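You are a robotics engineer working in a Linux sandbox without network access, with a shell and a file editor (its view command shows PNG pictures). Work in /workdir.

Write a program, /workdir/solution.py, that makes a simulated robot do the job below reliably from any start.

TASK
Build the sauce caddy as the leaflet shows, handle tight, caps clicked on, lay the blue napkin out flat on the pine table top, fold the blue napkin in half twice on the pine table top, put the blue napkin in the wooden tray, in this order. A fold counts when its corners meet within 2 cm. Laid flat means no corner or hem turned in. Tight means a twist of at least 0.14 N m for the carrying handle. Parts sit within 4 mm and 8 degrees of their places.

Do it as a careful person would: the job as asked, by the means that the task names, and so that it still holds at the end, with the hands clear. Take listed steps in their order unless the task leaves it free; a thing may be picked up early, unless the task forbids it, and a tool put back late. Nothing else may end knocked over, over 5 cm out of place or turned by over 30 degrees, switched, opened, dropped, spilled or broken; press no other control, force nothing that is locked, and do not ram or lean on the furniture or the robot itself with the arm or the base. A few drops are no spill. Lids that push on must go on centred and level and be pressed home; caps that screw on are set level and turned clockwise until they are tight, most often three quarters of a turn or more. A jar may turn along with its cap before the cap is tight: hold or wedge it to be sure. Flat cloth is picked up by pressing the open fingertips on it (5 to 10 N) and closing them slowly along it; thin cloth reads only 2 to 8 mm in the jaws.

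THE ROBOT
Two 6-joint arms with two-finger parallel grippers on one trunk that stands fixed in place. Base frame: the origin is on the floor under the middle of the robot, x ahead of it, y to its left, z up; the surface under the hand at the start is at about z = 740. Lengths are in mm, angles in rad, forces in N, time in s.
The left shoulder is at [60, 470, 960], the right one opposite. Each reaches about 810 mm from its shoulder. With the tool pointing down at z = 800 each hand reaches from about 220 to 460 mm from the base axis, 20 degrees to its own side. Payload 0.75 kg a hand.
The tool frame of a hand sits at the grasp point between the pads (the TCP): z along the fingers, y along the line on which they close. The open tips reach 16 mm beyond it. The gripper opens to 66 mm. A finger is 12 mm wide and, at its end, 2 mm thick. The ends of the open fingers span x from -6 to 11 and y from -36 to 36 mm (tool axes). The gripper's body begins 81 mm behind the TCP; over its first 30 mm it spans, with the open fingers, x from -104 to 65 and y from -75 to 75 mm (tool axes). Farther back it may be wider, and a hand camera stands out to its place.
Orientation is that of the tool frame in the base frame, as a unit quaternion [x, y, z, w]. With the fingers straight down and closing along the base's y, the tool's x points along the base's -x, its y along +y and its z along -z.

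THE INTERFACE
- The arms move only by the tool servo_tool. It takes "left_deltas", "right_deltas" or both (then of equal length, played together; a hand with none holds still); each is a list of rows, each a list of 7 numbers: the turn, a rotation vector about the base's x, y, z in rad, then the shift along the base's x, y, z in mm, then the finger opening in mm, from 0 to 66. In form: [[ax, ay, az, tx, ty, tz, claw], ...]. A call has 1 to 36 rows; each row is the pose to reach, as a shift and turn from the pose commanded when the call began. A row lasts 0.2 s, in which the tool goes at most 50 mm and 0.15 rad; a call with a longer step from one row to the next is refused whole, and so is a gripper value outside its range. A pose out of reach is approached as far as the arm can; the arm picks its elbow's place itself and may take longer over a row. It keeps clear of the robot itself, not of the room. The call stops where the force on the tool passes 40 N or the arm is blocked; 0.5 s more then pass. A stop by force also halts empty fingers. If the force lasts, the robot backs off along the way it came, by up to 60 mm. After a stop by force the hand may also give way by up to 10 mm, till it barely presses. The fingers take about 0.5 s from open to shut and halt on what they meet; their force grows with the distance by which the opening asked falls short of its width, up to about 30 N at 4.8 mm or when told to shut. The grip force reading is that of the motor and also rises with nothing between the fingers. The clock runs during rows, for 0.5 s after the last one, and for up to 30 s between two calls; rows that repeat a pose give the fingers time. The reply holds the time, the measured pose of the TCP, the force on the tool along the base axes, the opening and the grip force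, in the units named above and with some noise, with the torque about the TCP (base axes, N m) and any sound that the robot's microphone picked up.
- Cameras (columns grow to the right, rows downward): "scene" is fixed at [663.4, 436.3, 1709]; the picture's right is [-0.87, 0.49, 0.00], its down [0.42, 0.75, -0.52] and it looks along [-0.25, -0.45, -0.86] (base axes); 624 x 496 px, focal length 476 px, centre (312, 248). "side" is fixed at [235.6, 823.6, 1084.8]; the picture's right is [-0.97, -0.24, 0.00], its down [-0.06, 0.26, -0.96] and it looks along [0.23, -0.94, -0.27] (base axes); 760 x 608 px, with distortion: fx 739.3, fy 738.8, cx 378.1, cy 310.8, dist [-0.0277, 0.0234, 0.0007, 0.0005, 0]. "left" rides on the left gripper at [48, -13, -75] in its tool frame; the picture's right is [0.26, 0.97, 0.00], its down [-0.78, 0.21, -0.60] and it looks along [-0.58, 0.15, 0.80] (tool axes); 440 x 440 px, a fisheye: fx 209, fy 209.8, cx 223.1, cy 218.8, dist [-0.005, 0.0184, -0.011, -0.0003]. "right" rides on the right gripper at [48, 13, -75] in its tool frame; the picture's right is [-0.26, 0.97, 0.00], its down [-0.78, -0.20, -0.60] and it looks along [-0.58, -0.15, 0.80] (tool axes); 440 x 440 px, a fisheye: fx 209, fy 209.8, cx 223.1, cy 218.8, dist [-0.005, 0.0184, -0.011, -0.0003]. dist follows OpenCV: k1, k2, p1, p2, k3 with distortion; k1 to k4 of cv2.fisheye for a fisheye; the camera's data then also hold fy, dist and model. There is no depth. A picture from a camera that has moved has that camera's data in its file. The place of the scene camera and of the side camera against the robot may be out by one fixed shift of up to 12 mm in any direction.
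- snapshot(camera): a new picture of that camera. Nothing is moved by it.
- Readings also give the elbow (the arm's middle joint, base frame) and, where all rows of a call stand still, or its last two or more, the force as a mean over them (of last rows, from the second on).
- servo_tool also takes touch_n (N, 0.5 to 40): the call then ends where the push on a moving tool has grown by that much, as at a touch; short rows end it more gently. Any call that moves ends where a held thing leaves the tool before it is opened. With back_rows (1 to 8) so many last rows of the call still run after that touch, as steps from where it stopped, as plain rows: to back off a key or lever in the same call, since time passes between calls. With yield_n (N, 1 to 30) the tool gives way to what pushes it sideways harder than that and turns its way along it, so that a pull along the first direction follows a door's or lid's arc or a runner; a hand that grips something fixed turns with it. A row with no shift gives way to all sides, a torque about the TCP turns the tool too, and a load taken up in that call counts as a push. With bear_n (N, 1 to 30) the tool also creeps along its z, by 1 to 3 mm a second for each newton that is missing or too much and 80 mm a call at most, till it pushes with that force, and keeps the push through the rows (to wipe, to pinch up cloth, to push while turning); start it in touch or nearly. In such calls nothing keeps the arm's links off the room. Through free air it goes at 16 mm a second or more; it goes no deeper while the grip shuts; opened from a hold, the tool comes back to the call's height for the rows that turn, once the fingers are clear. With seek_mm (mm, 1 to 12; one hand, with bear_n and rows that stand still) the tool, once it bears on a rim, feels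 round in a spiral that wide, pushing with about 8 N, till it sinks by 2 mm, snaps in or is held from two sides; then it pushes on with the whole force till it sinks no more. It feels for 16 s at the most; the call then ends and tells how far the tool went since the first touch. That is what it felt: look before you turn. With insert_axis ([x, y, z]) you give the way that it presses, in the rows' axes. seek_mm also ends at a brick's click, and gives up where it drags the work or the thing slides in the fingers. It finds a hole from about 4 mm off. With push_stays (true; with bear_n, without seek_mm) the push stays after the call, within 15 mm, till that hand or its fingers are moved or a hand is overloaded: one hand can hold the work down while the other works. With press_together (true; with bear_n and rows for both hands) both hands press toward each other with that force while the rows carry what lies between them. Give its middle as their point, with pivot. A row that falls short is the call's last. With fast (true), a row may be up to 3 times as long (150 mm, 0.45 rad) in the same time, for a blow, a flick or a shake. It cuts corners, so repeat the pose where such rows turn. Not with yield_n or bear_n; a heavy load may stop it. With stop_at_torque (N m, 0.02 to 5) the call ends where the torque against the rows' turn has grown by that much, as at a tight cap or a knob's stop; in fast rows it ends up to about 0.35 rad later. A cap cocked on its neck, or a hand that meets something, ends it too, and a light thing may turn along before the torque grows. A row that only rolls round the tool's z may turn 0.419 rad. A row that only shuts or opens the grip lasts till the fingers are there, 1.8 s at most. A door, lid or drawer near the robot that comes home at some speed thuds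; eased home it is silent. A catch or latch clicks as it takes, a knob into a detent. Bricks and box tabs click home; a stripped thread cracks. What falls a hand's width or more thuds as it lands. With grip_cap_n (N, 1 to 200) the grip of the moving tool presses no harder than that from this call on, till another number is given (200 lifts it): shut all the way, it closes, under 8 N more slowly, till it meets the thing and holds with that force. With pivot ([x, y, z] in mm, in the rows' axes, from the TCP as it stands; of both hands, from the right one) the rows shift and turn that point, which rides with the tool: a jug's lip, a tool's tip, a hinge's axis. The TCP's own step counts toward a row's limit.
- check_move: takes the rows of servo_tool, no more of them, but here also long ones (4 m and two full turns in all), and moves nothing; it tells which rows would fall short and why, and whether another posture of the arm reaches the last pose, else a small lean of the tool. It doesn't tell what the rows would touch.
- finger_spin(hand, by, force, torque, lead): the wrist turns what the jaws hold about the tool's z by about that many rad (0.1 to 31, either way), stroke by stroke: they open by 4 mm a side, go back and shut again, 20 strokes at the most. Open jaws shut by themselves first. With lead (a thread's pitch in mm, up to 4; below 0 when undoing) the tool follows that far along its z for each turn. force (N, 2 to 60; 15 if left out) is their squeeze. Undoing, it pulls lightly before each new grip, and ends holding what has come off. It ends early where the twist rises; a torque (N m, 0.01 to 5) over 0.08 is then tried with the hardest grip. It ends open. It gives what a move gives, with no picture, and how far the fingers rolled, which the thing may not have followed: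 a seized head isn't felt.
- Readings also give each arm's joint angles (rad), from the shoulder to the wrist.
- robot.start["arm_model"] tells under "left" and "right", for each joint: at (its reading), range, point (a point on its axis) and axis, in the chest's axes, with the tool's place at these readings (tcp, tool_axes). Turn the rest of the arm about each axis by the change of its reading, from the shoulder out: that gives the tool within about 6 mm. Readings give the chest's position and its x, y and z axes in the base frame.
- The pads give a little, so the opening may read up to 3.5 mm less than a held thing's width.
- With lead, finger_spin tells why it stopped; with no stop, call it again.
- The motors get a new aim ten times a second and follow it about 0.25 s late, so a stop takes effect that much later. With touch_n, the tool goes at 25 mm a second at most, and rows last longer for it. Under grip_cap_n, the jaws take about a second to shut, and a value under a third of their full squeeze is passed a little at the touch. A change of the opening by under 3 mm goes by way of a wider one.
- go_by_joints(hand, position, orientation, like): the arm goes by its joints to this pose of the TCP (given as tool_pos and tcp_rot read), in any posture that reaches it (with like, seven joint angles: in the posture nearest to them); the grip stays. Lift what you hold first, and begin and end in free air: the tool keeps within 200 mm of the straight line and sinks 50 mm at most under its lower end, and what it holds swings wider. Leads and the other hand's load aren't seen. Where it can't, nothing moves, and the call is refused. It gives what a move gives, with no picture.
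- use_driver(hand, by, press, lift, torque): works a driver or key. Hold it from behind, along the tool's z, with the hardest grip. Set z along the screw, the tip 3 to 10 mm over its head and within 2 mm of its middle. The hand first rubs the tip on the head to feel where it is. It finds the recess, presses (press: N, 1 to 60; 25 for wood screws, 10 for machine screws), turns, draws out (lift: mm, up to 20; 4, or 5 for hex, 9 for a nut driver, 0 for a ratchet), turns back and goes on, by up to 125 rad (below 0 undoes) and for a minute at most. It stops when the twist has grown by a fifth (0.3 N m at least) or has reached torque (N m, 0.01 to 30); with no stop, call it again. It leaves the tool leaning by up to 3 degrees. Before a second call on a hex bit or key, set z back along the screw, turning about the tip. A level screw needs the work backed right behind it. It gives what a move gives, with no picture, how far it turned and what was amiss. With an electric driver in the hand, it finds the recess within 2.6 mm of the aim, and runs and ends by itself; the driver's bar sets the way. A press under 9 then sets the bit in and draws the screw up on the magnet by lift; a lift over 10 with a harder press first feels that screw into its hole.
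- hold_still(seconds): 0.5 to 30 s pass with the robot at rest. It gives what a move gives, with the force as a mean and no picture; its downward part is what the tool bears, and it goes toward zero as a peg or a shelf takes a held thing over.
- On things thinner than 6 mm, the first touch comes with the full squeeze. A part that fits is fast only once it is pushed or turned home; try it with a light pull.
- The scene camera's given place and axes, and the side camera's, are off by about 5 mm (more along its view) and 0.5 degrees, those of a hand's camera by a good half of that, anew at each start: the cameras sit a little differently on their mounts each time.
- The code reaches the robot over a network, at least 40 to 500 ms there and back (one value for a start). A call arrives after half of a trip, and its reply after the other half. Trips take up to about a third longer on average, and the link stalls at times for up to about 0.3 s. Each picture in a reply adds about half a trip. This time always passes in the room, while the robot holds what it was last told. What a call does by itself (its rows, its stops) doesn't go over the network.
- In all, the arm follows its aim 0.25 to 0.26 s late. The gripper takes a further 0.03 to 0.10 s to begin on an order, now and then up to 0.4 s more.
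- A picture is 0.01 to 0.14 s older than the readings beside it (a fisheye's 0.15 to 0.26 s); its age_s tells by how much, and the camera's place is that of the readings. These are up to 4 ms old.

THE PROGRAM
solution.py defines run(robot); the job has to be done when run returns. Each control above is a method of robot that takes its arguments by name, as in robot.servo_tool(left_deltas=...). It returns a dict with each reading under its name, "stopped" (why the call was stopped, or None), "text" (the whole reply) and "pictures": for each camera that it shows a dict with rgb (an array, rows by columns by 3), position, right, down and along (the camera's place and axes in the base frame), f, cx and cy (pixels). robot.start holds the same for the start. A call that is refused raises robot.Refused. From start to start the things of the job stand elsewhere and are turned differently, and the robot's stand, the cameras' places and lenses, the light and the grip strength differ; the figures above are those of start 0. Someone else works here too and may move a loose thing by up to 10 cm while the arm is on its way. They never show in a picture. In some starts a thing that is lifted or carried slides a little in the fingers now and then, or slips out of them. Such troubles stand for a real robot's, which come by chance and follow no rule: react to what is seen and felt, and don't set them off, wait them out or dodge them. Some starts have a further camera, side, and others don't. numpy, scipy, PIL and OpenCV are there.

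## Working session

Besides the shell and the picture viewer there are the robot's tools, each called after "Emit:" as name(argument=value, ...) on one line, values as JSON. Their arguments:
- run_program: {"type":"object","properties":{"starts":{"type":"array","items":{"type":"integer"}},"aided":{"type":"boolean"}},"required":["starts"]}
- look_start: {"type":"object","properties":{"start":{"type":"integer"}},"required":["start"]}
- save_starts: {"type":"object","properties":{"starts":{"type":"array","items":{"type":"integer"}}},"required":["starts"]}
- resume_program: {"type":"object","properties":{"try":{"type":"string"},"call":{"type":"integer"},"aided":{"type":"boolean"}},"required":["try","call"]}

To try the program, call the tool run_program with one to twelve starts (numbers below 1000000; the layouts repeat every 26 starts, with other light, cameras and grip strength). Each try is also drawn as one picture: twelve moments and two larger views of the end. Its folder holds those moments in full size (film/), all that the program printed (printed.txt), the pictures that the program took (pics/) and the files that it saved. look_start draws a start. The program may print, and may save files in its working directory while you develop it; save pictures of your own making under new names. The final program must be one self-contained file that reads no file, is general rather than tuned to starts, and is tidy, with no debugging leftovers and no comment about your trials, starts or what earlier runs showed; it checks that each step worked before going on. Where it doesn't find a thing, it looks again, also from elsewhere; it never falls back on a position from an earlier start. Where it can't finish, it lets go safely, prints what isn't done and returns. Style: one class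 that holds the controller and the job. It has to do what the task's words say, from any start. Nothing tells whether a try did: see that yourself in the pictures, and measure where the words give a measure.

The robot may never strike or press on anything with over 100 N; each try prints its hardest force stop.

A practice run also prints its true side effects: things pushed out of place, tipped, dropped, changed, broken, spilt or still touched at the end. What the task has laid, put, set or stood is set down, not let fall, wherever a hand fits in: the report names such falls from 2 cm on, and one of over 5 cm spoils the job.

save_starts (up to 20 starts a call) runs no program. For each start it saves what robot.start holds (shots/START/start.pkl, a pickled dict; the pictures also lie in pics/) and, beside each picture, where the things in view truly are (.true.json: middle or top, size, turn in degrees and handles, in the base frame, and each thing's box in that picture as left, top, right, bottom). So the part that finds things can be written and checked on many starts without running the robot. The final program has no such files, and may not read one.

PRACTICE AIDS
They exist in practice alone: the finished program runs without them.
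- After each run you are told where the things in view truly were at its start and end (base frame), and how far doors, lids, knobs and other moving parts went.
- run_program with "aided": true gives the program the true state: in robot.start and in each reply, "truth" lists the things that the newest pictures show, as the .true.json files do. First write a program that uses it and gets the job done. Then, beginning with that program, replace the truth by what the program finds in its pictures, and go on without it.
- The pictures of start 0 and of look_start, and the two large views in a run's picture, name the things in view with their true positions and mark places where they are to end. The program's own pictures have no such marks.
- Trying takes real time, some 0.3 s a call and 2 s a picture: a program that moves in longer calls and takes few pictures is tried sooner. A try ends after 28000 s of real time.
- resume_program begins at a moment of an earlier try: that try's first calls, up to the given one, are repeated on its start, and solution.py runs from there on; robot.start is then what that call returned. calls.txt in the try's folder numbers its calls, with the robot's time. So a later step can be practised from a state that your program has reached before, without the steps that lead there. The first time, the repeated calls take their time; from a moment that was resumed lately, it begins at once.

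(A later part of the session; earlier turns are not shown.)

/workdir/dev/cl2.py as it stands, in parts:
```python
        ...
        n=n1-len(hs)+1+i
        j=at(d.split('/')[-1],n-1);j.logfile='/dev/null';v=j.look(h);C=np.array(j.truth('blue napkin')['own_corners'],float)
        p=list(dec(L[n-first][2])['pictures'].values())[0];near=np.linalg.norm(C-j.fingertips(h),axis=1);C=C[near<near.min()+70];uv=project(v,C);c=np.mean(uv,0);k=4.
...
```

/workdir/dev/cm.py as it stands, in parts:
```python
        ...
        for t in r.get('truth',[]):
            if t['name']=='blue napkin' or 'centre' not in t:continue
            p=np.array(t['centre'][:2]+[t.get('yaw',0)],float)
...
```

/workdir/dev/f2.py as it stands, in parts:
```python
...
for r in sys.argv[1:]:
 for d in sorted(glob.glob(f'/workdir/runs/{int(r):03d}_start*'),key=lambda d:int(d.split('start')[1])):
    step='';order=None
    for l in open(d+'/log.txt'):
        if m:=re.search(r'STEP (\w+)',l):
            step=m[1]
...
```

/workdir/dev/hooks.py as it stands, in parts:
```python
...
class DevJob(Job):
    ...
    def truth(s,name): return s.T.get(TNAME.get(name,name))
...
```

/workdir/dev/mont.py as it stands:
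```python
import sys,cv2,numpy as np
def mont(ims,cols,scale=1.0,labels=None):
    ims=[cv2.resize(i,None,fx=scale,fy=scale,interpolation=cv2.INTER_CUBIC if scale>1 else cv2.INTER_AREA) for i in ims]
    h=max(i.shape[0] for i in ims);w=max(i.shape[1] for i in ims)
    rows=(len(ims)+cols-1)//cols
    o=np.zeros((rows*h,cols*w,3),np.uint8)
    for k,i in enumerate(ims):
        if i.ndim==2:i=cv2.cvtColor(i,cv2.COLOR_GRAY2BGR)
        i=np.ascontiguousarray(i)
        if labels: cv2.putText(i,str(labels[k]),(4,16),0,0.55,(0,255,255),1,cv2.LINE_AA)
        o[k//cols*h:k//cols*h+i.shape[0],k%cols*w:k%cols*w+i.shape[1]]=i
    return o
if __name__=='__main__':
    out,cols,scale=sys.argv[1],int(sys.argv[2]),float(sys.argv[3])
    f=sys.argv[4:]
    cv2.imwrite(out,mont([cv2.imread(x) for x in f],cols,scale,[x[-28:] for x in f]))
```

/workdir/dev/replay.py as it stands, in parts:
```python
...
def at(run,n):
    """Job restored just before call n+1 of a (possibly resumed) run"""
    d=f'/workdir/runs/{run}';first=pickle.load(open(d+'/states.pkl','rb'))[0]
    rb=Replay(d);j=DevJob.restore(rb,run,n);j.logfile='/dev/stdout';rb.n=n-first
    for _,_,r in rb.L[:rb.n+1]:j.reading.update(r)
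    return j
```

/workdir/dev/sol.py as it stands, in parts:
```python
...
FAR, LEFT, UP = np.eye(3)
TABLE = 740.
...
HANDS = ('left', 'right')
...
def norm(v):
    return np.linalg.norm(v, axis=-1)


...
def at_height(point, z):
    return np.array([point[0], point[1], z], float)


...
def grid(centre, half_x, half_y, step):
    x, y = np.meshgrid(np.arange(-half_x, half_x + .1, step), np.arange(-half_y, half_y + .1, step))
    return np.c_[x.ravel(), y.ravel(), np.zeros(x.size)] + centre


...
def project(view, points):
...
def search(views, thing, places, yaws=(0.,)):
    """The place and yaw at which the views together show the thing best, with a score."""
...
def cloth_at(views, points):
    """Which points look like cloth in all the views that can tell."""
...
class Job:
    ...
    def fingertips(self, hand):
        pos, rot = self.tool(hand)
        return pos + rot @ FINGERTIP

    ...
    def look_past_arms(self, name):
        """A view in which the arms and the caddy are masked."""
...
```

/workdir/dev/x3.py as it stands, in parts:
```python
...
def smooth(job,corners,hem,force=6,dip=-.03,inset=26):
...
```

View /workdir/v/a.png

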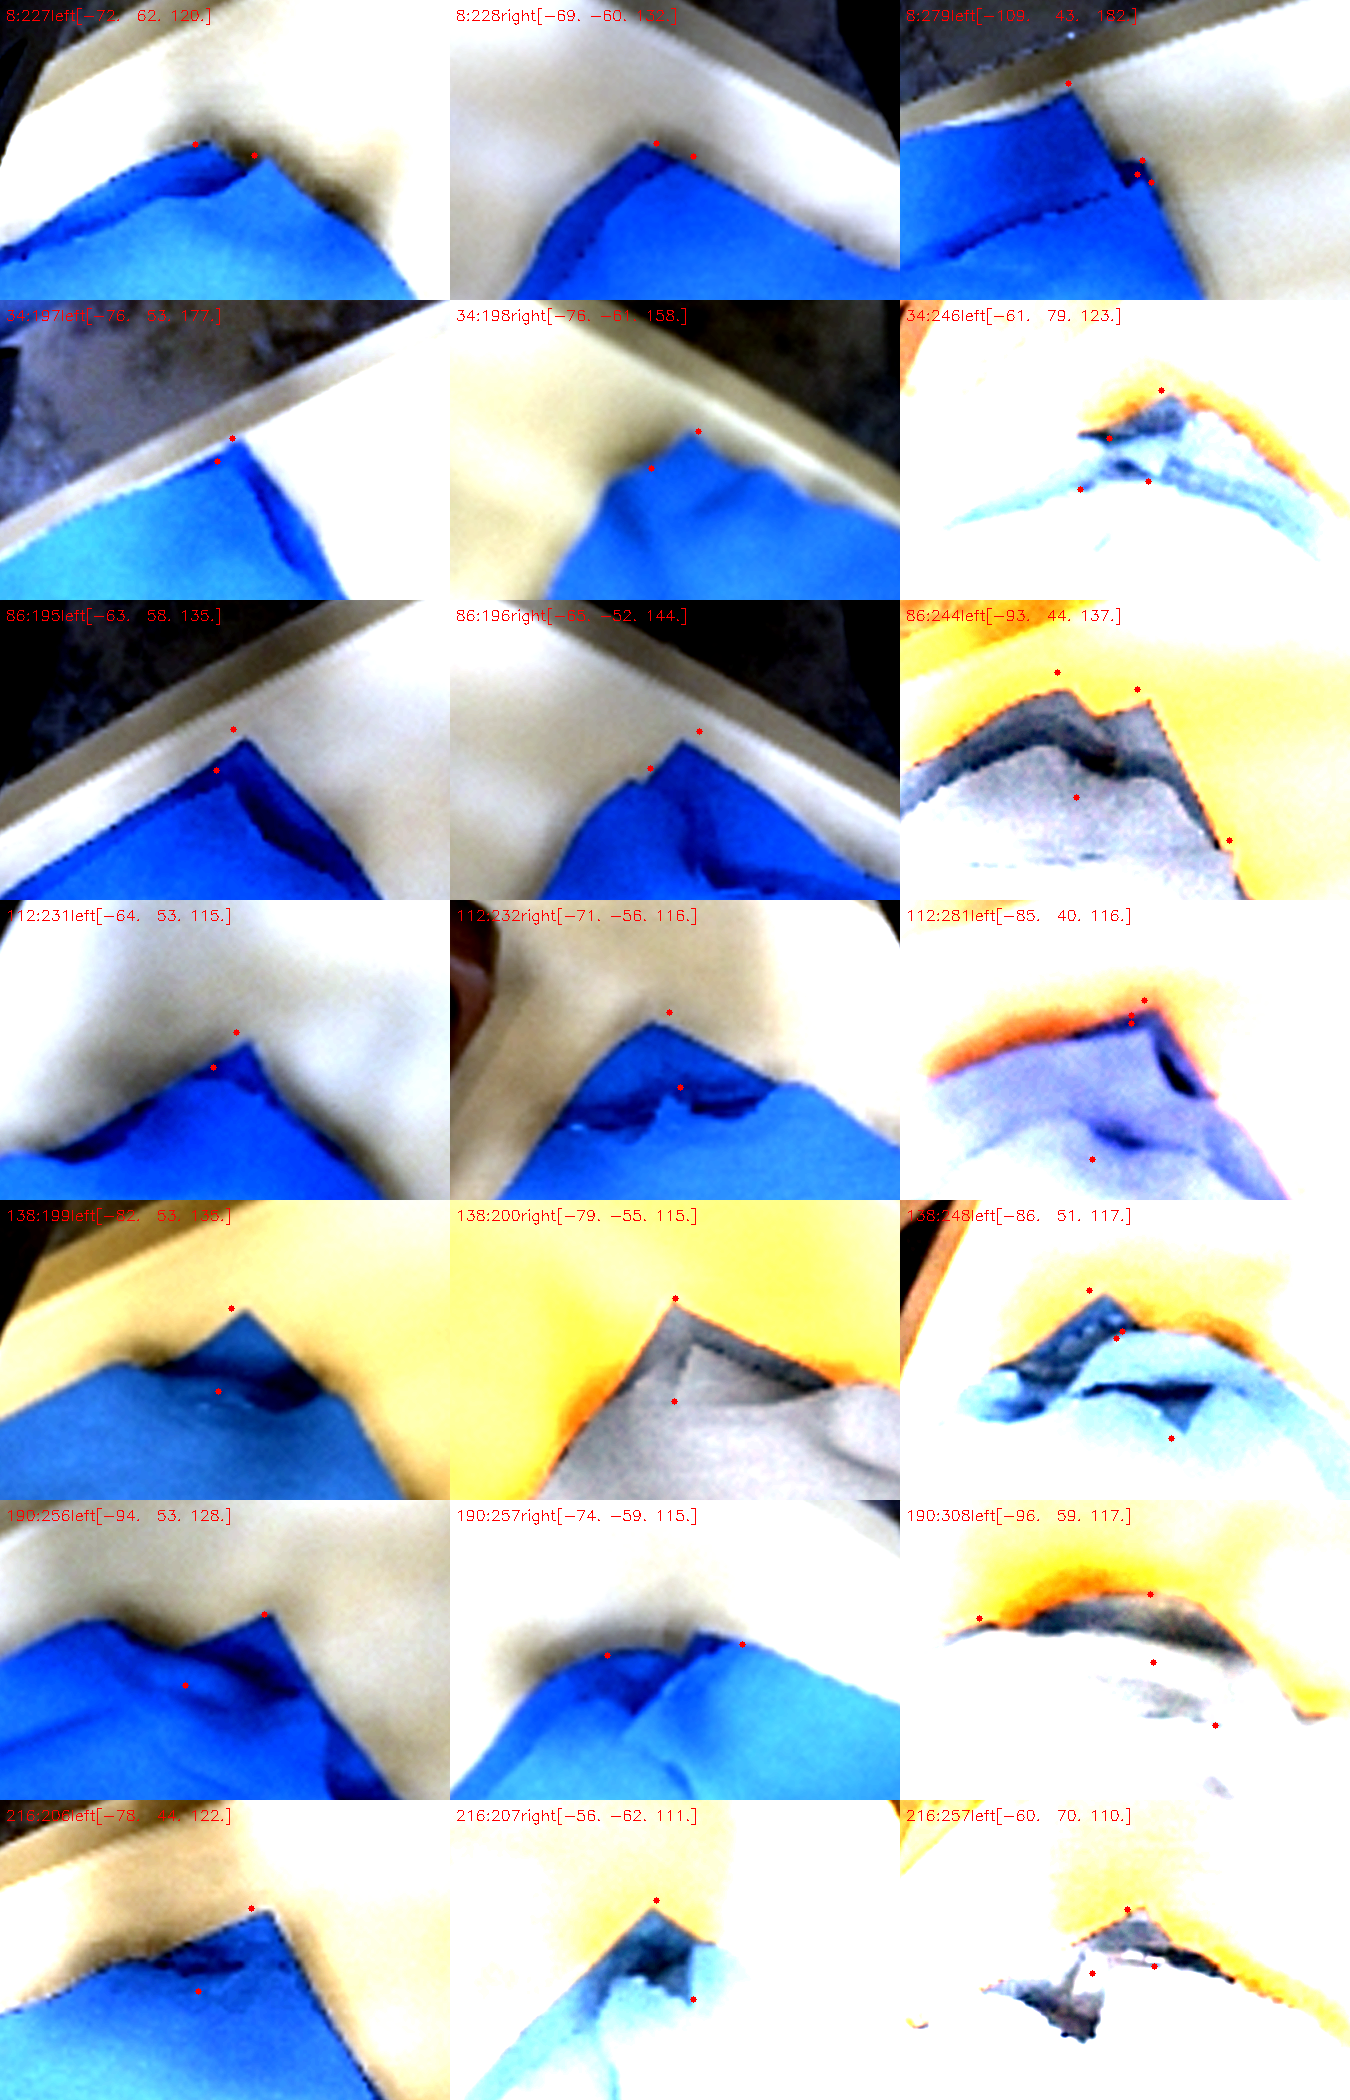

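```bash
cd /workdir/dev; for r in 82 83 84 85 86 87 88; do echo "#### $r"; python3 fs.py $r 2>/dev/null | grep -v "flat z\|fold_across\|^==" | cut -c1-200 | head -9; done; grep -n "def " src_bak11/85_napkin.py | sed -n 28,50p
```

```text
#### 82
#### 83
#### 84
#### 85
#### 86
#### 87
#### 88
  fold_along A @197 swivelled [35,18] view [34,18] held [17,18]/252 up [16,16] down [14,16]/38 open [35,15] pressed [29,14] off [29,14]/30 view [29,14] fl24
  tray @248 held [27,15]/29 rim [22,14] mid [24,12] down [15,13]/20 laid [16,13]/22 tray [16,13]
  fold_along B @257 swivelled [23,16] view [24,16] held [31,17]/265 up [34,18] down [33,16]/42 open [32,14] pressed [28,14] off [31,14]/31 view [31,14] fl16
  tray @307 held [28,15]/30 rim [28,15] mid [22,18] down [22,19]/30 laid [23,19]/28 tray [23,19]
  fold_along A @194 swivelled [12,23] view [12,23] held [18,23]/245 up [19,21] down [19,24]/56 open [50,14] pressed [41,14] off [41,14]/42 view [41,14] fl20
  tray @242 held [42,14]/42 rim [42,13] mid [34,12] down [34,13]/34 laid [34,12]/34 tray [34,12]
  fold_along B @193 swivelled [35,44] view [34,43] held [39,43]/274 up [141,43] down [104,17]/113 open [102,25] pressed [95,23] off [95,21]/95 view [95,21] fl21
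  tray @244 held [95,21]/95 rim [76,23] mid [72,21] down [74,22]/74 laid [75,22]/75 tray [75,22]
  fold_along A @200 swivelled [27,35] view [26,35] held [26,35]/250 up [25,34] down [25,29]/44 open [37,18] pressed [13,9] off [10,8]/34 view [10,8] fl24
273:    def take_by_tip(self, outline):
281:    def smooth_corners(self, spots):
292:    def lay_flat(self):
322:    def gather(self, spots):
342:    def fold_across(self, corners):
344:        def ways(*stations):
387:    def measure_corners(self, corners):
393:    def fold_along(self, corners):
395:        def ways(*stations):
421:    def swivel(self, corners):
436:    def carry_to_tray(self, corners):
460:    def way_into_tray(self, hand, facing):
477:    def find_tray(self):
490:    def view_in_tray(self):
499:    def put_napkin_away(self):
526:    def free_hands(self):
539:    def attempt(self, step, *arguments):
550:    def run(self):
```

```bash
cd /workdir/dev; sed -n 322,341p src_bak11/85_napkin.py; sed -n 393,420p src_bak11/85_napkin.py; python3 - <<'E'
import glob,re,numpy as np
for d in sorted(glob.glob('/workdir/runs/0[5-8]*_start*')):
    try:L=open(d+'/log.txt').read().split('\n')
    except: continue
    on=False;o=''
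    for l in L:
        if 'STEP' in l or '> fold' in l:
            if 'along' in l and not on:on=True;o+=' |'
            elif 'along' not in l and 'STEP' in l:on=False
        if on and (m:=re.search(r'(?:HANG|NAP) (\w+) (\[\[.*?\]\])',l)):
            C=np.array(eval(m[2]),float);o+=' %s %d'%(m[1][:4],np.linalg.norm(C[:,None]-C,axis=-1).max())
    if o and int(d[14:17])<88:print(d[14:],o[:130])
E
```

```text
    def gather(self, spots):
        """Sets both fingers of each hand on the cloth, bearing alike, and shuts them on all its layers."""
        self.touch_down(spots, 20)
        for _ in range(4):
            axes = {hand: np.cross(UP, self.tool(hand)[1][:, 1]) for hand in spots}
            moments = {hand: axis * (axis @ self.reading[hand + '_moment']) for hand, axis in axes.items()}
            self.say('MOM', [norm(m).round(2) for m in moments.values()])
            if max(map(norm, moments.values())) < .2:
                break
            self.send({hand: [(np.zeros(3), turn(moment / WRIST_STIFFNESS))] * 3 for hand, moment in moments.items()},
                      **bearing_down(20))
        self.say('LANDED', {hand: [*(self.fingertips(hand) - spot.pos).round(1).tolist(), round(float(dip_of(spot, self.tool(hand)[1])), 3)] for hand, spot in spots.items()})
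        self.hang('landed')
        self.call('servo_tool', **{hand + '_deltas': [[0] * 6 + [gap] for gap in (*np.linspace(spot.width - 6, 10, 11), 0)]
                                   for hand, spot in spots.items()})
        self.hang('shut')
        for hand in spots:
            self.arms[hand].gap = 0.
        return self.lift(spots, 25, .3)

    def fold_along(self, corners):
        """Gathers the cloth up along its middle, so that it hangs in two halves, and lays it down so."""
        def ways(*stations):
            return {hand: [(self.bench + (x, SIDE[hand] * self.span() / 2, z), rot_y(lean) @ rot)
                           for x, z, lean in stations] for hand, rot in rots.items()}

        if np.ptp(corners[:, 1]) > np.ptp(corners[:, 0]):
            self.swivel(corners)
            corners = quadrangle(self.view_napkin())
        spots = {hand: waist_spot(corners, SIDE[hand]) for hand in HANDS}
        if not (self.hover(spots) and self.gather(spots)):
            return False
        rots = {hand: rot_z(-bearing(spot.across)) @ spot.rot for hand, spot in spots.items()}
        if not (self.lift(HANDS, 120, .5) and self.lead(ways((-60, 165, 0), (-140, 160, .1)), .5, rest=2)):
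            return False
        self.hang('hung')
        if P['taut']:
            self.tauten()
        if not self.lead(ways((-135, 140, .3), (-55, 88, .6), (20, 28, .65), (40, 13, .6)), .4):
            return False
        self.hang('down')
        self.slide_fingers(HANDS, 30., dict.fromkeys(HANDS, np.r_[0, 0, 0, -FAR / 2]))
        self.lead({hand: [(self.fingertips(hand) + (x, 0, z), self.tool(hand)[1]) for x, z in ((P['wipe'], 8), (P['wipe'], 100))]
                   for hand in HANDS}, .4)
        self.hang('off')
        self.napkin = self.bench
        return True

051_start1  | held 279 down 72 off 44 stro 24 stro 21 stro 20 view 19
051_start24  | held 263 down 61 off 65 stro 66 stro 57 stro 66 view 66
051_start4  | held 268 down 69 off 68 stro 80 stro 74 stro 65 view 65
056_start112  | swiv 301 view 300 held 263 down 33 off 49 view 49 view 49
056_start164  | swiv 296 view 296 view 284 held 246 down 42 off 47 view 47 view 47
056_start190  | swiv 286 view 286 held 247 down 30 off 95 view 95 view 95 view 77 view 248 view 257 view 362 view 373 taut 339 view 359 taut 39
056_start216  | swiv 292 view 292 held 285 down 143 off 147 view 147 view 147 view 153 view 161 view 257 taut 355 view 366 taut 362 view 369 ta
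056_start242  | swiv 304 view 302 held 262 down 86 off 90 view 90 view 90
056_start34  | swiv 295 view 295 held 249 down 39 off 36 view 36 view 36
056_start60  | swiv 294 view 294 held 256 down 42 off 49 view 49 view 49
056_start8  | swiv 297 view 296 held 280 down 179 off 183 view 183 view 183 view 134 view 112 taut 263 view 269 taut 405 view 403 | swiv 298 
056_start86  | swiv 292 view 291 held 256 down 32 off 22 view 22 view 22
057_start216  | swiv 317 view 316 tent 254 hung 131 down 157 off 158 view 158
058_start138  | swiv 291 view 287 view 287 view 287 view 287 view 287 taut 300 view 295 taut 410 view 409 | swiv 286 view 286 held 261 mid 143 
058_start164  | swiv 285 view 285 held 274 mid 148 down 30 off 40 view 40 view 40 view 115 view 188 taut 234 view 234 view 210 taut 281 view 28
058_start216  | swiv 287 view 287 held 277 mid 163 down 63 off 59 view 59 view 59 view 58 view 313 taut 385 view 391 taut 419 view 417 taut 389
058_start242  | swiv 297 view 298 held 285 mid 160 down 123 off 125 view 125 view 125 view 155 taut 247 view 271 taut 388 view 414 | swiv 299 v
058_start268  | swiv 293 view 293 held 272 mid 196 down 161 off 179 view 179 view 179 view 316 taut 329 view 335 taut 386 view 392 taut 399 vie
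058_start294  | swiv 292 view 292 held 283 mid 194 down 151 off 157 view 157 view 157 view 263 taut 327 view 346 taut 368 view 410 taut 380 vie
058_start60  | swiv 286 view 286 held 276 mid 198 down 148 off 148 view 148 view 148 view 299 taut 386 view 392 taut 415 view 418 | swiv 295 v
058_start8  | swiv 295 view 293 held 277 mid 142 down 83 off 87 view 87 view 87 view 75 view 203 taut 346 view 371 taut 379 view 410 | swiv 2
062_start216  | swiv 419 view 373 view 325
064_start216  | swiv 300 view 298 held 284 taut 345 half 314 back 180 back 137 off 136 view 136
065_start216  | held 289 taut 288 half 256 back 174 back 160 off 166 view 166
067_start216  | held 264 taut 280 half 248 back 88 back 43 off 42 view 42
077_start164  | swiv 295 view 292 land 286 shut 260 view 293 land 289 shut 237 held 241 taut 22 down 26 off 26 view 26
077_start190  | swiv 307 view 304 land 297 shut 251 view 291 land 294 shut 237 held 243 taut 51 down 48 off 47 view 47
077_start216  | swiv 289 view 281 land 280 shut 228 view 265 land 262 shut 211 held 219 taut 36 down 24 off 24 view 24
077_start268  | swiv 308 view 305 land 302 shut 255 view 297 land 297 shut 225 held 232 taut 51 down 50 off 49 view 49
077_start294  | swiv 306 view 302 land 293 shut 242 view 289 land 287 shut 216 held 218 taut 82 down 95 off 95 view 95
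077_start34  | swiv 301 view 298 land 290 shut 230 view 288 land 289 shut 236 held 235 taut 48 down 26 off 28 view 28
077_start60  | swiv 305 view 302 land 298 shut 258 view 298 land 298 shut 239 held 233 taut 71 down 42 off 41 view 41
077_start8  | swiv 284 view 285 land 282 shut 231 view 271 land 267 shut 212 held 226 taut 63 down 47 off 47 view 47
077_start86  | swiv 314 view 310 land 304 shut 264 view 306 land 311 shut 266 held 261 taut 114 down 89 off 90 view 90
078_start216  | swiv 320 view 318 land 311 shut 263 hung 44 taut 43 down 44 off 42 view 42
079_start112  | swiv 300 view 297 land 289 shut 240 hung 88 taut 88 down 100 off 99 view 99
079_start138  | swiv 297 view 288 land 279 shut 282 hung 295 down 295 off 292 view 292
079_start164  | swiv 299 view 296 land 292 shut 232 hung 105 taut 105 down 110 off 113 view 113
079_start190  | swiv 291 view 291 land 282 shut 224 hung 45 down 45 off 46 view 46
079_start242  | swiv 293 view 294 land 281 shut 237 hung 32 down 19 off 19 view 19
079_start34  | swiv 294 view 294 view 294
079_start8  | swiv 303 view 301 land 291 shut 233 hung 45 taut 40 down 20 off 21 view 21
079_start86  | swiv 299 view 249 land 259 shut 230 hung 93 down 104 off 101 view 101
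080_start112  | swiv 290 view 287 land 278 shut 224 hung 32 down 35 off 34 view 34
080_start138  | swiv 294 view 292 land 289 shut 238 hung 75 down 57 off 57 view 57
080_start164  | swiv 294 view 292 land 280 shut 236 hung 55 down 89 off 90 view 90
080_start190  | swiv 301 view 296 land 286 shut 245 hung 37 down 47 off 43 view 43
080_start216  | swiv 294 view 291 land 279 shut 241 hung 35 down 48 off 47 view 47
080_start242  | swiv 294 view 291 land 280 shut 229 hung 51 down 53 off 54 view 54
080_start294  | swiv 296 view 293 land 278 shut 229 hung 64 down 81 off 82 view 82
080_start34  | swiv 287 view 287 land 280 shut 217 hung 41 down 33 off 35 view 35
080_start60  | swiv 295 view 291 land 285 shut 243 hung 43 down 38 off 39 view 39
080_start86  | swiv 298 view 294 land 285 shut 244 hung 76 down 83 off 81 view 81
081_start242  | view 287
083_start242  | land 280 shut 254 open 257 land 253 shut 192 hung 66 down 47 off 50 view 50
086_start242  | held 268 up 177 down 37 open 45 off 20 smoo 20 smoo 27 view 27
087_start242  | held 266 up 183 down 33 open 27 pres 10 off 10 view 10
```

```bash
cd /workdir/dev; cat replay.py; cat > up.py <<'E'
"""up.py runs: what the cameras see at the top of fold 2"""
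from replay import *
import re
ims=[]
for r in sys.argv[1:]:
 for d in sorted(glob.glob(f'/workdir/runs/{int(r):03d}_start*'),key=lambda d:int(d.split('start')[1])):
    step='';ns=[]
    for l in open(d+'/log.txt'):
        if m:=re.search(r'STEP (\w+)',l):step=m[1]
        if 'HANG up' in l and step=='fold_along':ns.append(int(l.split()[0]))
    for n in ns:
        j=at(d.split('/')[-1],n);j.logfile='/dev/null';vs=[j.look_past_arms(c) for c in('scene',*HANDS)]
        C=np.array(j.truth('blue napkin')['own_corners'],float);row=[]
        c=at_height((j.fingertips('left')+j.fingertips('right'))/2,TABLE+2)
        for v in vs:
            uv=project(v,C);m=project(v,c);k=1.6 if v.name=='scene' else .6
            M=np.array([[k,0,120-k*m[0]],[0,k,120-k*m[1]]]);im=cv2.warpAffine(v.smooth[...,::-1],M,(240,240))
            for u in uv:cv2.circle(im,(M@[*u,1]).astype(int).tolist(),2,(0,0,255),-1)
            row.append(im)
        cv2.putText(row[0],d[15:],(2,14),0,.5,(0,0,255));ims.append(np.hstack(row))
ims+=[0*ims[0]]*(-len(ims)%2)
cv2.imwrite('/workdir/v/a.png',np.vstack([np.hstack(ims[i:i+2]) for i in range(0,len(ims),2)]))
E
python3 up.py 88 89
```

```text
import pickle,sys,os,glob,time
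os.environ.setdefault('OMP_NUM_THREADS','1');os.environ.setdefault('OPENBLAS_NUM_THREADS','1')
from sol import *
import sol
from mont import mont
cv2.setNumThreads(1)
exec(open('/workdir/dev/hooks.py').read())
def records(run):
    f=open(f'{run}/rec.pkl','rb');L=[]
    while True:
        try:L.append(pickle.load(f))
        except Exception:return L
def dec(r): return {**r,'pictures':{c:{**p,'rgb':cv2.imdecode(p['rgb'],1)} for c,p in r['pictures'].items()}}
class End(BaseException):pass
class Replay:
    class Refused(Exception):pass
    def __init__(s,run,stop=None): s.L=records(run);s.start=dec(s.L[0][2]);s.n=0;s.stop=stop
    def __getattr__(s,name):
        def f(**k):
            s.n+=1
            if s.n>=len(s.L) or s.L[s.n][0]!=name or (s.stop and s.n>s.stop): raise End(s.n,name)
            return dec(s.L[s.n][2])
        return f
def rundir(s,n=None): return sorted(glob.glob(f'/workdir/runs/{"%03d"%n if n else "*"}_start{s}'))[-1]
def mk(run,stop=None,log='/dev/null'):
    j=DevJob(Replay(run,stop));j.logfile=log;return j
COL=dict(red=(0,0,255),green=(0,255,0),yellow=(0,255,255),blue=(255,0,0),brown=(0,70,140),white=(255,255,255),dark=(120,0,120),pine=(90,110,110))
def paint(v): return np.clip(sum(v.maps[k][...,None]/255*np.array(c) for k,c in COL.items()),0,255).astype(np.uint8)
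def dots(im,uv,sc,col,r=7):
    for u in np.reshape(uv,(-1,2)):
        if np.abs(u).max()<2000:cv2.circle(im,tuple((((u+.5)*sc-.5)*8).astype(int).tolist()),r,col,-1,cv2.LINE_AA,3)
def show(v,things=(),sc=1,sight=(),mask=True):
    im=cv2.resize(v.smooth[...,::-1],None,fx=sc,fy=sc,interpolation=cv2.INTER_CUBIC)
    if mask:cv2.drawContours(im,cv2.findContours(cv2.resize(v.free,None,fx=sc,fy=sc,interpolation=0),cv2.RETR_LIST,1)[0],-1,(160,0,160),1)
    for t in things:
        if t.pos is None:continue
        P=template('leaflet')[0] if t.kind=='leaflet' else np.vstack([e[0] for e in outlines(t,(v.pos-t.pos)@t.rot)])
        dots(im,project(v,P@t.rot.T+t.pos),sc,(255,255,0))
    for s in sight:
        if s.view is v:dots(im,s.pixels,sc,(0,0,255))
    return im
def at(run,n):
    """Job restored just before call n+1 of a (possibly resumed) run"""
    d=f'/workdir/runs/{run}';first=pickle.load(open(d+'/states.pkl','rb'))[0]
    rb=Replay(d);j=DevJob.restore(rb,run,n);j.logfile='/dev/stdout';rb.n=n-first
    for _,_,r in rb.L[:rb.n+1]:j.reading.update(r)
    return j
```

View /workdir/v/a.png

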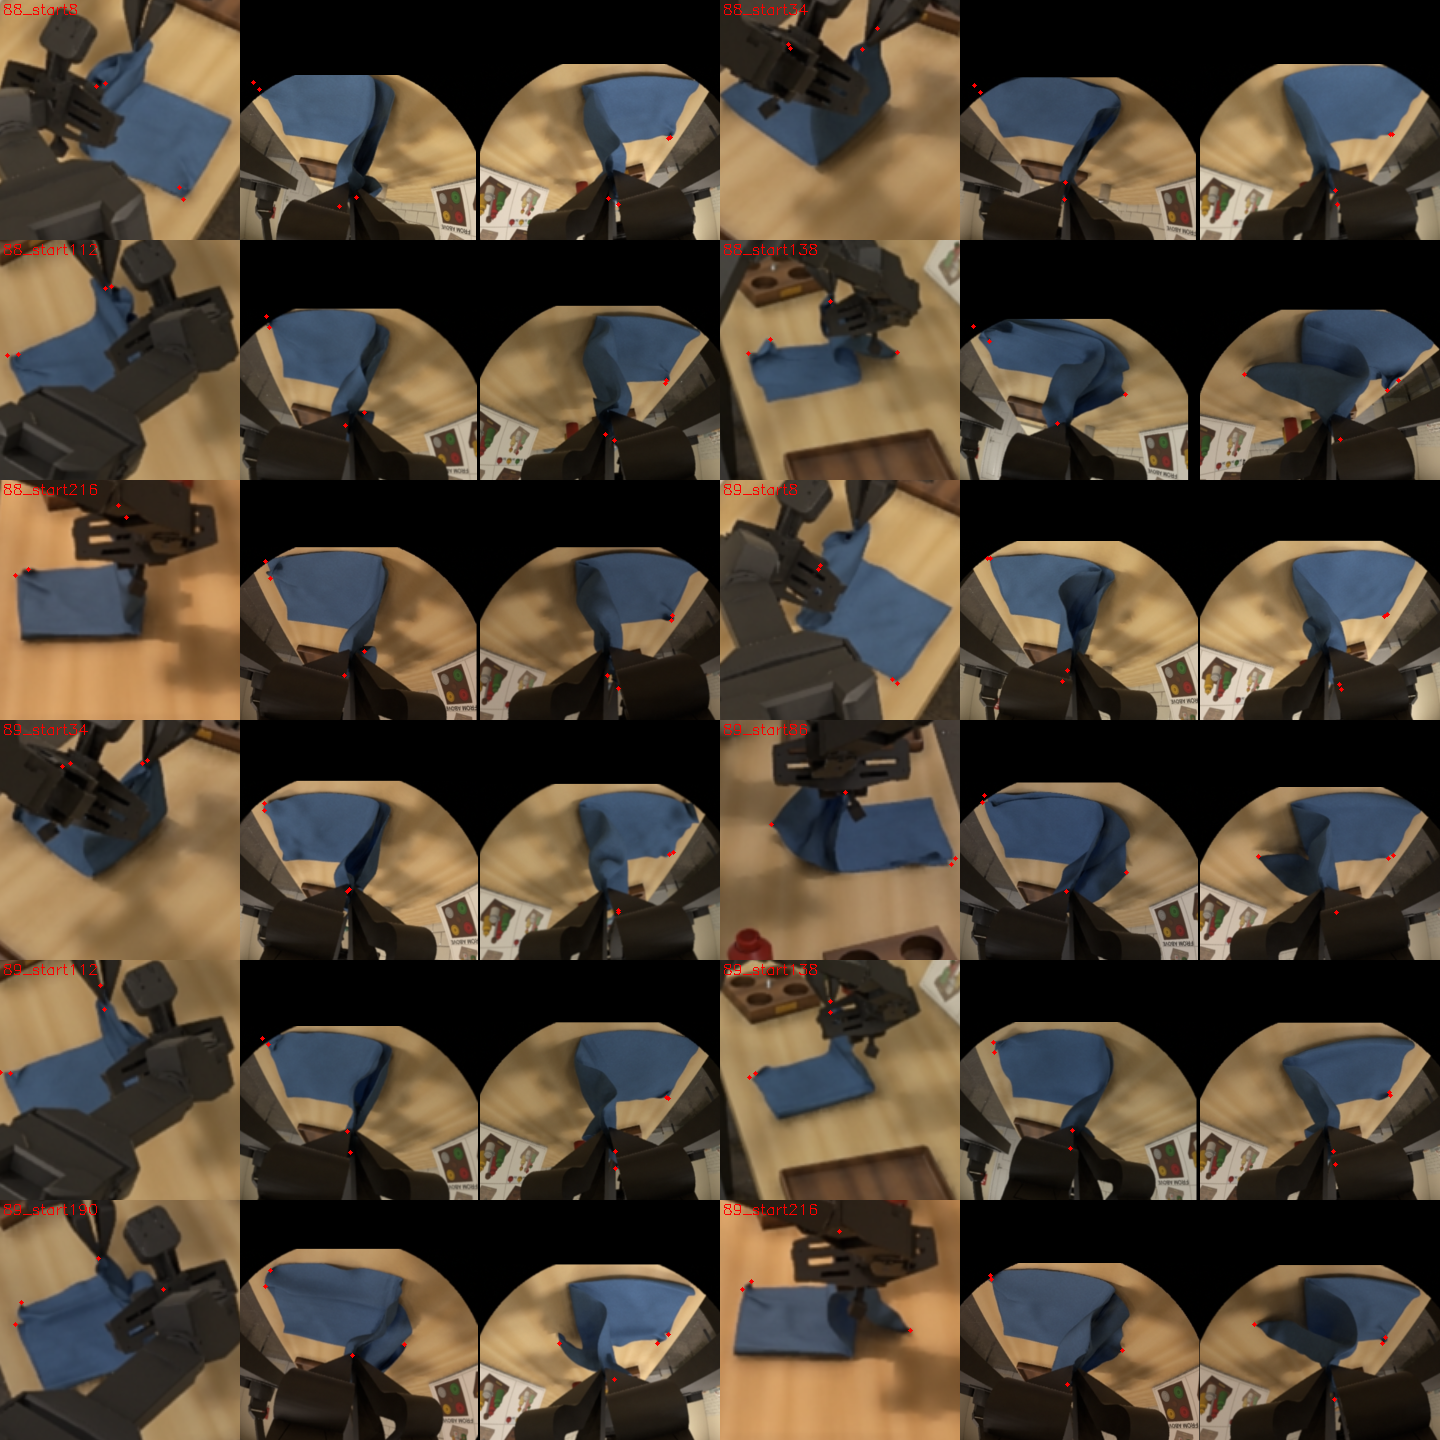

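```bash
cd /workdir/dev; cat > up2.py <<'E'
from replay import *
import re
for r in sys.argv[1:]:
 for d in sorted(glob.glob(f'/workdir/runs/{int(r):03d}_start*'),key=lambda d:int(d.split('start')[1])):
    step='';ns=[]
    for l in open(d+'/log.txt'):
        if m:=re.search(r'STEP (\w+)',l):step=m[1]
        if 'HANG up' in l:ns.append((int(l.split()[0]),step))
    for n,step in ns:
        j=at(d.split('/')[-1],n);j.logfile='/dev/null';vs=[j.look_past_arms(c) for c in('scene',*HANDS)]
        c=at_height((j.fingertips('left')+j.fingertips('right'))/2,TABLE+10)
        C=np.array(j.truth('blue napkin')['own_corners'],float)
        print(d[15:],step,(C[:,0].max()-c[0]).round(),[[int(cloth_at(v,grid(c+FAR*x,0,80,4)).sum()) for x in range(20,100,10)] for v in(vs,vs[1:])])
E
python3 up2.py 88 89 | grep along; ./L 89 190 258 300 | cut -c1-220
```

```text
88_start8 fold_along 9.0 [[11, 0, 0, 0, 0, 0, 0, 0], [11, 0, 0, 0, 0, 0, 0, 0]]
88_start34 fold_along -1.0 [[38, 30, 0, 0, 0, 0, 0, 0], [38, 31, 0, 0, 0, 0, 0, 0]]
88_start112 fold_along 6.0 [[12, 0, 0, 0, 0, 0, 0, 0], [13, 0, 0, 0, 0, 0, 0, 0]]
88_start138 fold_along 92.0 [[28, 20, 19, 17, 10, 7, 4, 0], [31, 22, 20, 20, 13, 11, 9, 6]]
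88_start216 fold_along 8.0 [[31, 0, 0, 0, 0, 0, 0, 0], [31, 0, 0, 0, 0, 0, 0, 0]]
89_start8 fold_along -2.0 [[37, 3, 0, 0, 0, 0, 0, 0], [37, 3, 0, 0, 0, 0, 0, 0]]
89_start34 fold_along -4.0 [[20, 0, 0, 0, 0, 0, 0, 0], [23, 0, 0, 0, 0, 0, 0, 0]]
89_start86 fold_along 91.0 [[38, 24, 17, 14, 7, 3, 0, 0], [38, 24, 17, 14, 7, 3, 0, 0]]
89_start112 fold_along -2.0 [[35, 1, 0, 0, 0, 0, 0, 0], [35, 2, 0, 0, 0, 0, 0, 0]]
89_start138 fold_along -2.0 [[33, 28, 14, 0, 0, 0, 0, 0], [33, 28, 12, 0, 0, 0, 0, 0]]
89_start190 fold_along 68.0 [[40, 34, 0, 0, 3, 4, 0, 0], [40, 34, 0, 0, 3, 5, 0, 0]]
89_start216 fold_along 87.0 [[29, 23, 21, 19, 11, 6, 3, 0], [30, 24, 22, 19, 12, 6, 3, 0]]
258 t536 STEP fold_along B
258 t536 > swivel ([[404.2,-181.9,742.0],[413.7,114.6,742.0],[262.7,106.9,742.0],[267.6,-172.9,742.0]])
267 t556 HANG swivelled [[292,50,753],[274,26,750],[565,38,741],[544,32,742]] [('10',30),('32',22)] tips [528. 22. 743.] [309. -62. 740.] span 235.6 Fy -2.3 -3.9 g 0.0 0.0
272 t566 NAP view [[293,50,753],[274,26,750],[563,40,741],[543,34,743]] open 50 758.0 [('10',31),('32',21)]
272 t566 > fold ([[571.0,-91.6,742.0],[560.4,55.3,742.0],[274.9,47.5,742.0],[276.6,-85.2,742.0]],35,9)
275 t571 AIM left [-9.2 -8.1 0. ] 12.1 dip 0.02 40.0 15.0
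276 t571 AIM right [-1.1 1.2 0. ] 1.6 dip 0.02 40.0 15.0
284 t583 LANDED {'left': [7.4,-6.1,1.9,0.026],'right': [2.5,3.2,2.7,0.02]}
285 t586 SHUT {'left': [2.1,-18.8,2.7,0.052],'right': [-5.2,13.6,3.1,0.05]}
286 t587 NIP [(0.001,40.0,True),(0.001,40.0,True)]
286 t587 = take True gaps 2.1 1.9
287 t587 HANG held [[301,53,753],[282,25,750],[542,31,741],[532,23,744]] [('10',34),('32',13)] tips [537. 19. 744.] [547. -68. 750.] span 87.9 Fy -3.8 2.5 g 2.1 1.9
289 t593 HANG up [[298,53,753],[280,25,750],[481,-10,766],[407,31,825]] [('10',33)] tips [407. 25. 825.] [421. -65. 850.] span 94.5 Fy -1.3 1.7 g 2.1 1.9
292 t593 measure corner [275.8 52.9 742. ] d [ 0.9 5.4 -0. ] axis [0. 0.] share 0.58 
292 t593 measure corner [280.7 -89. 742. ] d [ 4.1 -3.8 -0. ] axis [-0. 0.] share 0.66 
295 t601 HANG down [[275,56,751],[268,21,747],[335,47,750],[302,35,754]] [('10',36),('20',61),('30',34),('31',37),('32',35)] tips [299. 31. 753.] [302. -62. 752.] span 92.9 Fy 3.3 -1.9 g 2.1
297 t609 HANG open [[274,56,750],[268,21,745],[329,48,751],[296,39,749]] [('10',36),('20',56),('21',67),('30',28),('31',34),('32',34)] tips [300. 30. 752.] [303. -62. 751.] span 91.7 Fy 0.4 
299 t612 HANG wiped [[272,56,749],[267,21,744],[314,50,744],[289,48,747]] [('10',36),('20',43),('21',55),('30',19),('31',35),('32',25)] tips [257. 68. 751.] [ 264. -100. 754.] span 168.7 Fy 
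```

```bash
cd /workdir/dev; cat > mc.py <<'E'
import sys,glob,re,numpy as np
f=lambda a:' '.join('(%s)'%','.join('%d'%x for x in p) for p in np.round(np.atleast_2d(a)))
for r in sys.argv[1:]:
 for d in sorted(glob.glob(f'/workdir/runs/{int(r):03d}_start*'),key=lambda d:int(d.split('start')[1])):
    step='';o=''
    for l in open(d+'/log.txt'):
        if m:=re.search(r'STEP (\w+)',l):step=m[1];k=0
        elif m:=re.search(r'^(\d+) .*(?:HANG|NAP) (\w+) (\[\[.*?\]\])',l):
            C=np.array(eval(m[3]),float)[:,:2];N=C[np.argsort(C[:,0])[:2]] if m[2]!='down' else C[ix];ix=np.argsort(C[:,0])[:2] if m[2]!='down' else ix
            if m[2]=='down' and step=='fold_along':
                t=np.array(re.search(r'tips \[(.*?)\]',l)[1].split(),float)[:2];print(d[15:],o,'| down still',f(N-p),'tip',f(t-p));o=''
        elif step=='fold_along' and (m:=re.search(r'measure corner \[(.*?)\] d \[(.*?)\].*share (\S+)',l)):
            k+=1
            if k%2:p=np.array(m[1].split(),float)[:2];o+=f' d {f(np.array(m[2].split(),float)[:2])} sh {m[3]} still {f(N-p)}'
E
python3 mc.py 88 89; grep -n "corner" ../src/20_vision.py; sed -n '/^def trace/,/^def misfit/p' ../src/20_vision.py
```

```text
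88_start8  d (-2,5) sh 0.72 still (1,1) (12,-8) | down still (0,3) (-5,-7) tip (17,-17)
88_start34  d (4,7) sh 0.56 still (-1,-10) (11,-20) | down still (-3,-10) (7,-20) tip (15,-19)
88_start112  d (2,1) sh 0.89 still (1,-5) (13,-16) | down still (-22,-4) (-5,-8) tip (20,-16)
88_start138  d (-15,6) sh 0.45 still (16,-13) (52,-19) | down still (13,-7) (20,8) tip (23,-14)
88_start216  d (0,1) sh 0.82 still (-1,-8) (18,-25) | down still (-12,-9) (9,-20) tip (18,-17)
89_start8  d (7,4) sh 0.84 still (1,0) (9,1) | down still (1,1) (8,2) tip (23,-26)
89_start34  d (-1,6) sh 0.45 still (5,-20) (9,-7) | down still (4,-18) (6,-6) tip (24,-23)
89_start86  d (-2,-6) sh 0.60 still (0,-8) (7,5) | down still (-7,-10) (4,5) tip (24,-21)
89_start112  d (3,-4) sh 0.90 still (-2,0) (9,-10) | down still (-11,-5) (0,-14) tip (21,-22)
89_start138  d (7,2) sh 0.60 still (-4,-19) (4,-28) | down still (-12,-23) (-8,-17) tip (21,-21)
89_start190  d (1,5) sh 0.58 still (4,-28) (22,0) | down still (-8,-32) (-1,3) tip (23,-22)
89_start216  d (10,11) sh 0.70 still (0,-9) (12,-9) | down still (-2,-7) (10,-9) tip (22,-25)
267:    if thing.kind == 'corner':
def trace(view, thing, edge, reach):
    """Finds an expected edge within reach pixels; returns its sighting."""
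    local, tangents, normals, material = edge
    points = local @ thing.rot.T + thing.pos
    pixels = project(view, points)
    across = unit((project(view, points + tangents @ thing.rot.T * .2) - pixels)[:, ::-1] * (1, -1))
    outward = project(view, points + normals @ thing.rot.T * .2) - pixels
    across *= np.sign((outward * across).sum(1))[:, None]
    offsets = np.arange(-reach - 2.5, reach + 2.6, .5)
    lines = pixels[:, None] + across[:, None] * offsets[:, None]
    colours, free = sample(view.smooth, lines), sample(view.free, lines)
    light = colours.mean(2)
    slope = norm(colours[:, 6:-4] - colours[:, 4:-6])
    score = slope / (light[:, 5:-5] + .08)
    if material == 'finger':
        score *= (light[:, 10:] > 1.3 * light[:, :-10]) * sample(view.maps['dark'], lines)[:, :-10]
        free[:] = 1
    elif material == 'well':
        wood = sample(view.maps['brown'], lines)
        score *= (light[:, 7:-3] > light[:, 3:-7]) * wood[:, 10:] * wood[:, :-10]
    elif material:
        like = sample(view.maps[material], lines)
        score = np.sqrt(score) * .4 * np.clip(like[:, :-10] - like[:, 10:], 0, 1)
    offsets = offsets[5:-5]
    peak = np.zeros_like(slope, bool)
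    peak[:, 2:-2] = (slope[:, 2:-2] >= slope[:, 1:-3]) & (slope[:, 2:-2] >= slope[:, 3:-1])
    score = score * peak * np.exp(-.5 * (offsets / reach) ** 2)
    row, best = np.arange(len(local)), score.argmax(1).clip(2, len(offsets) - 3)
    linear = colours ** GAMMA
    before, middle, after = [norm(linear[row, best + k + 2] - linear[row, best + k]) for k in (2, 4, 6)]
    shift = offsets[best] + np.clip(
        .5 * (before - after) / np.minimum(before - 2 * middle + after, -1e-6), -.9, .9)
    good = ((score[row, best] > .04) & (free[row, best + 1] > .99) & (free[row, best + 9] > .99)
            & (free[:, free.shape[1] // 2] > .99) & ((points - view.pos) @ view.rot[:, 2] > 10))
    return Record(view=view, thing=thing, points=local[good], across=across[good],
                  pixels=(pixels + across * shift[:, None])[good],
                  expected=int((free[:, free.shape[1] // 2] > .99).sum()))


def unknown(sigma):
    """Values to be estimated, each expected within its sigma of zero."""
    return Record(value=np.zeros(len(sigma)), sigma=np.array(sigma, float))


def displaced(pose, twist):
    return compose(pose, (twist[3:], turn(twist[:3])))


def on_table(thing):
    """How far a fit may turn and shift a thing that stands on the table."""
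    return [0, 0, .2 * (thing.kind in ('caddy', 'tray') or thing.fall > 0), 30, 30, 0]


def loosen(thing, sigma, frame=None):
    """Lets a fit turn and shift the thing about a frame (a level one at its foot by default)."""
    frame = frame or (thing.pos, np.eye(3))
    within = compose(invert(frame), (thing.pos, thing.rot))
    change = unknown(np.maximum(sigma, 1e-5))
    thing.unknowns = [change]
    thing.pose = lambda: compose(displaced(frame, change.value), within)
    return change


def sensitivity(frame, columns, size):
    """Updates a view's or a thing's pose; returns how it turns and shifts with the unknowns."""
    frame.pos, frame.rot = frame.pose()
    result = np.zeros((6, size))
    for block in frame.unknowns:
        for i, column in enumerate(columns.get(id(block), ())):
            block.value[i] += 1e-5
            pos, rot = frame.pose()
            block.value[i] -= 1e-5
            spin = rot @ frame.rot.T
            result[:, column] = np.r_[spin[2, 1], spin[0, 2], spin[1, 0], pos - frame.pos] / 1e-5
    return result


def misfit(sighting, shift=0.):
```

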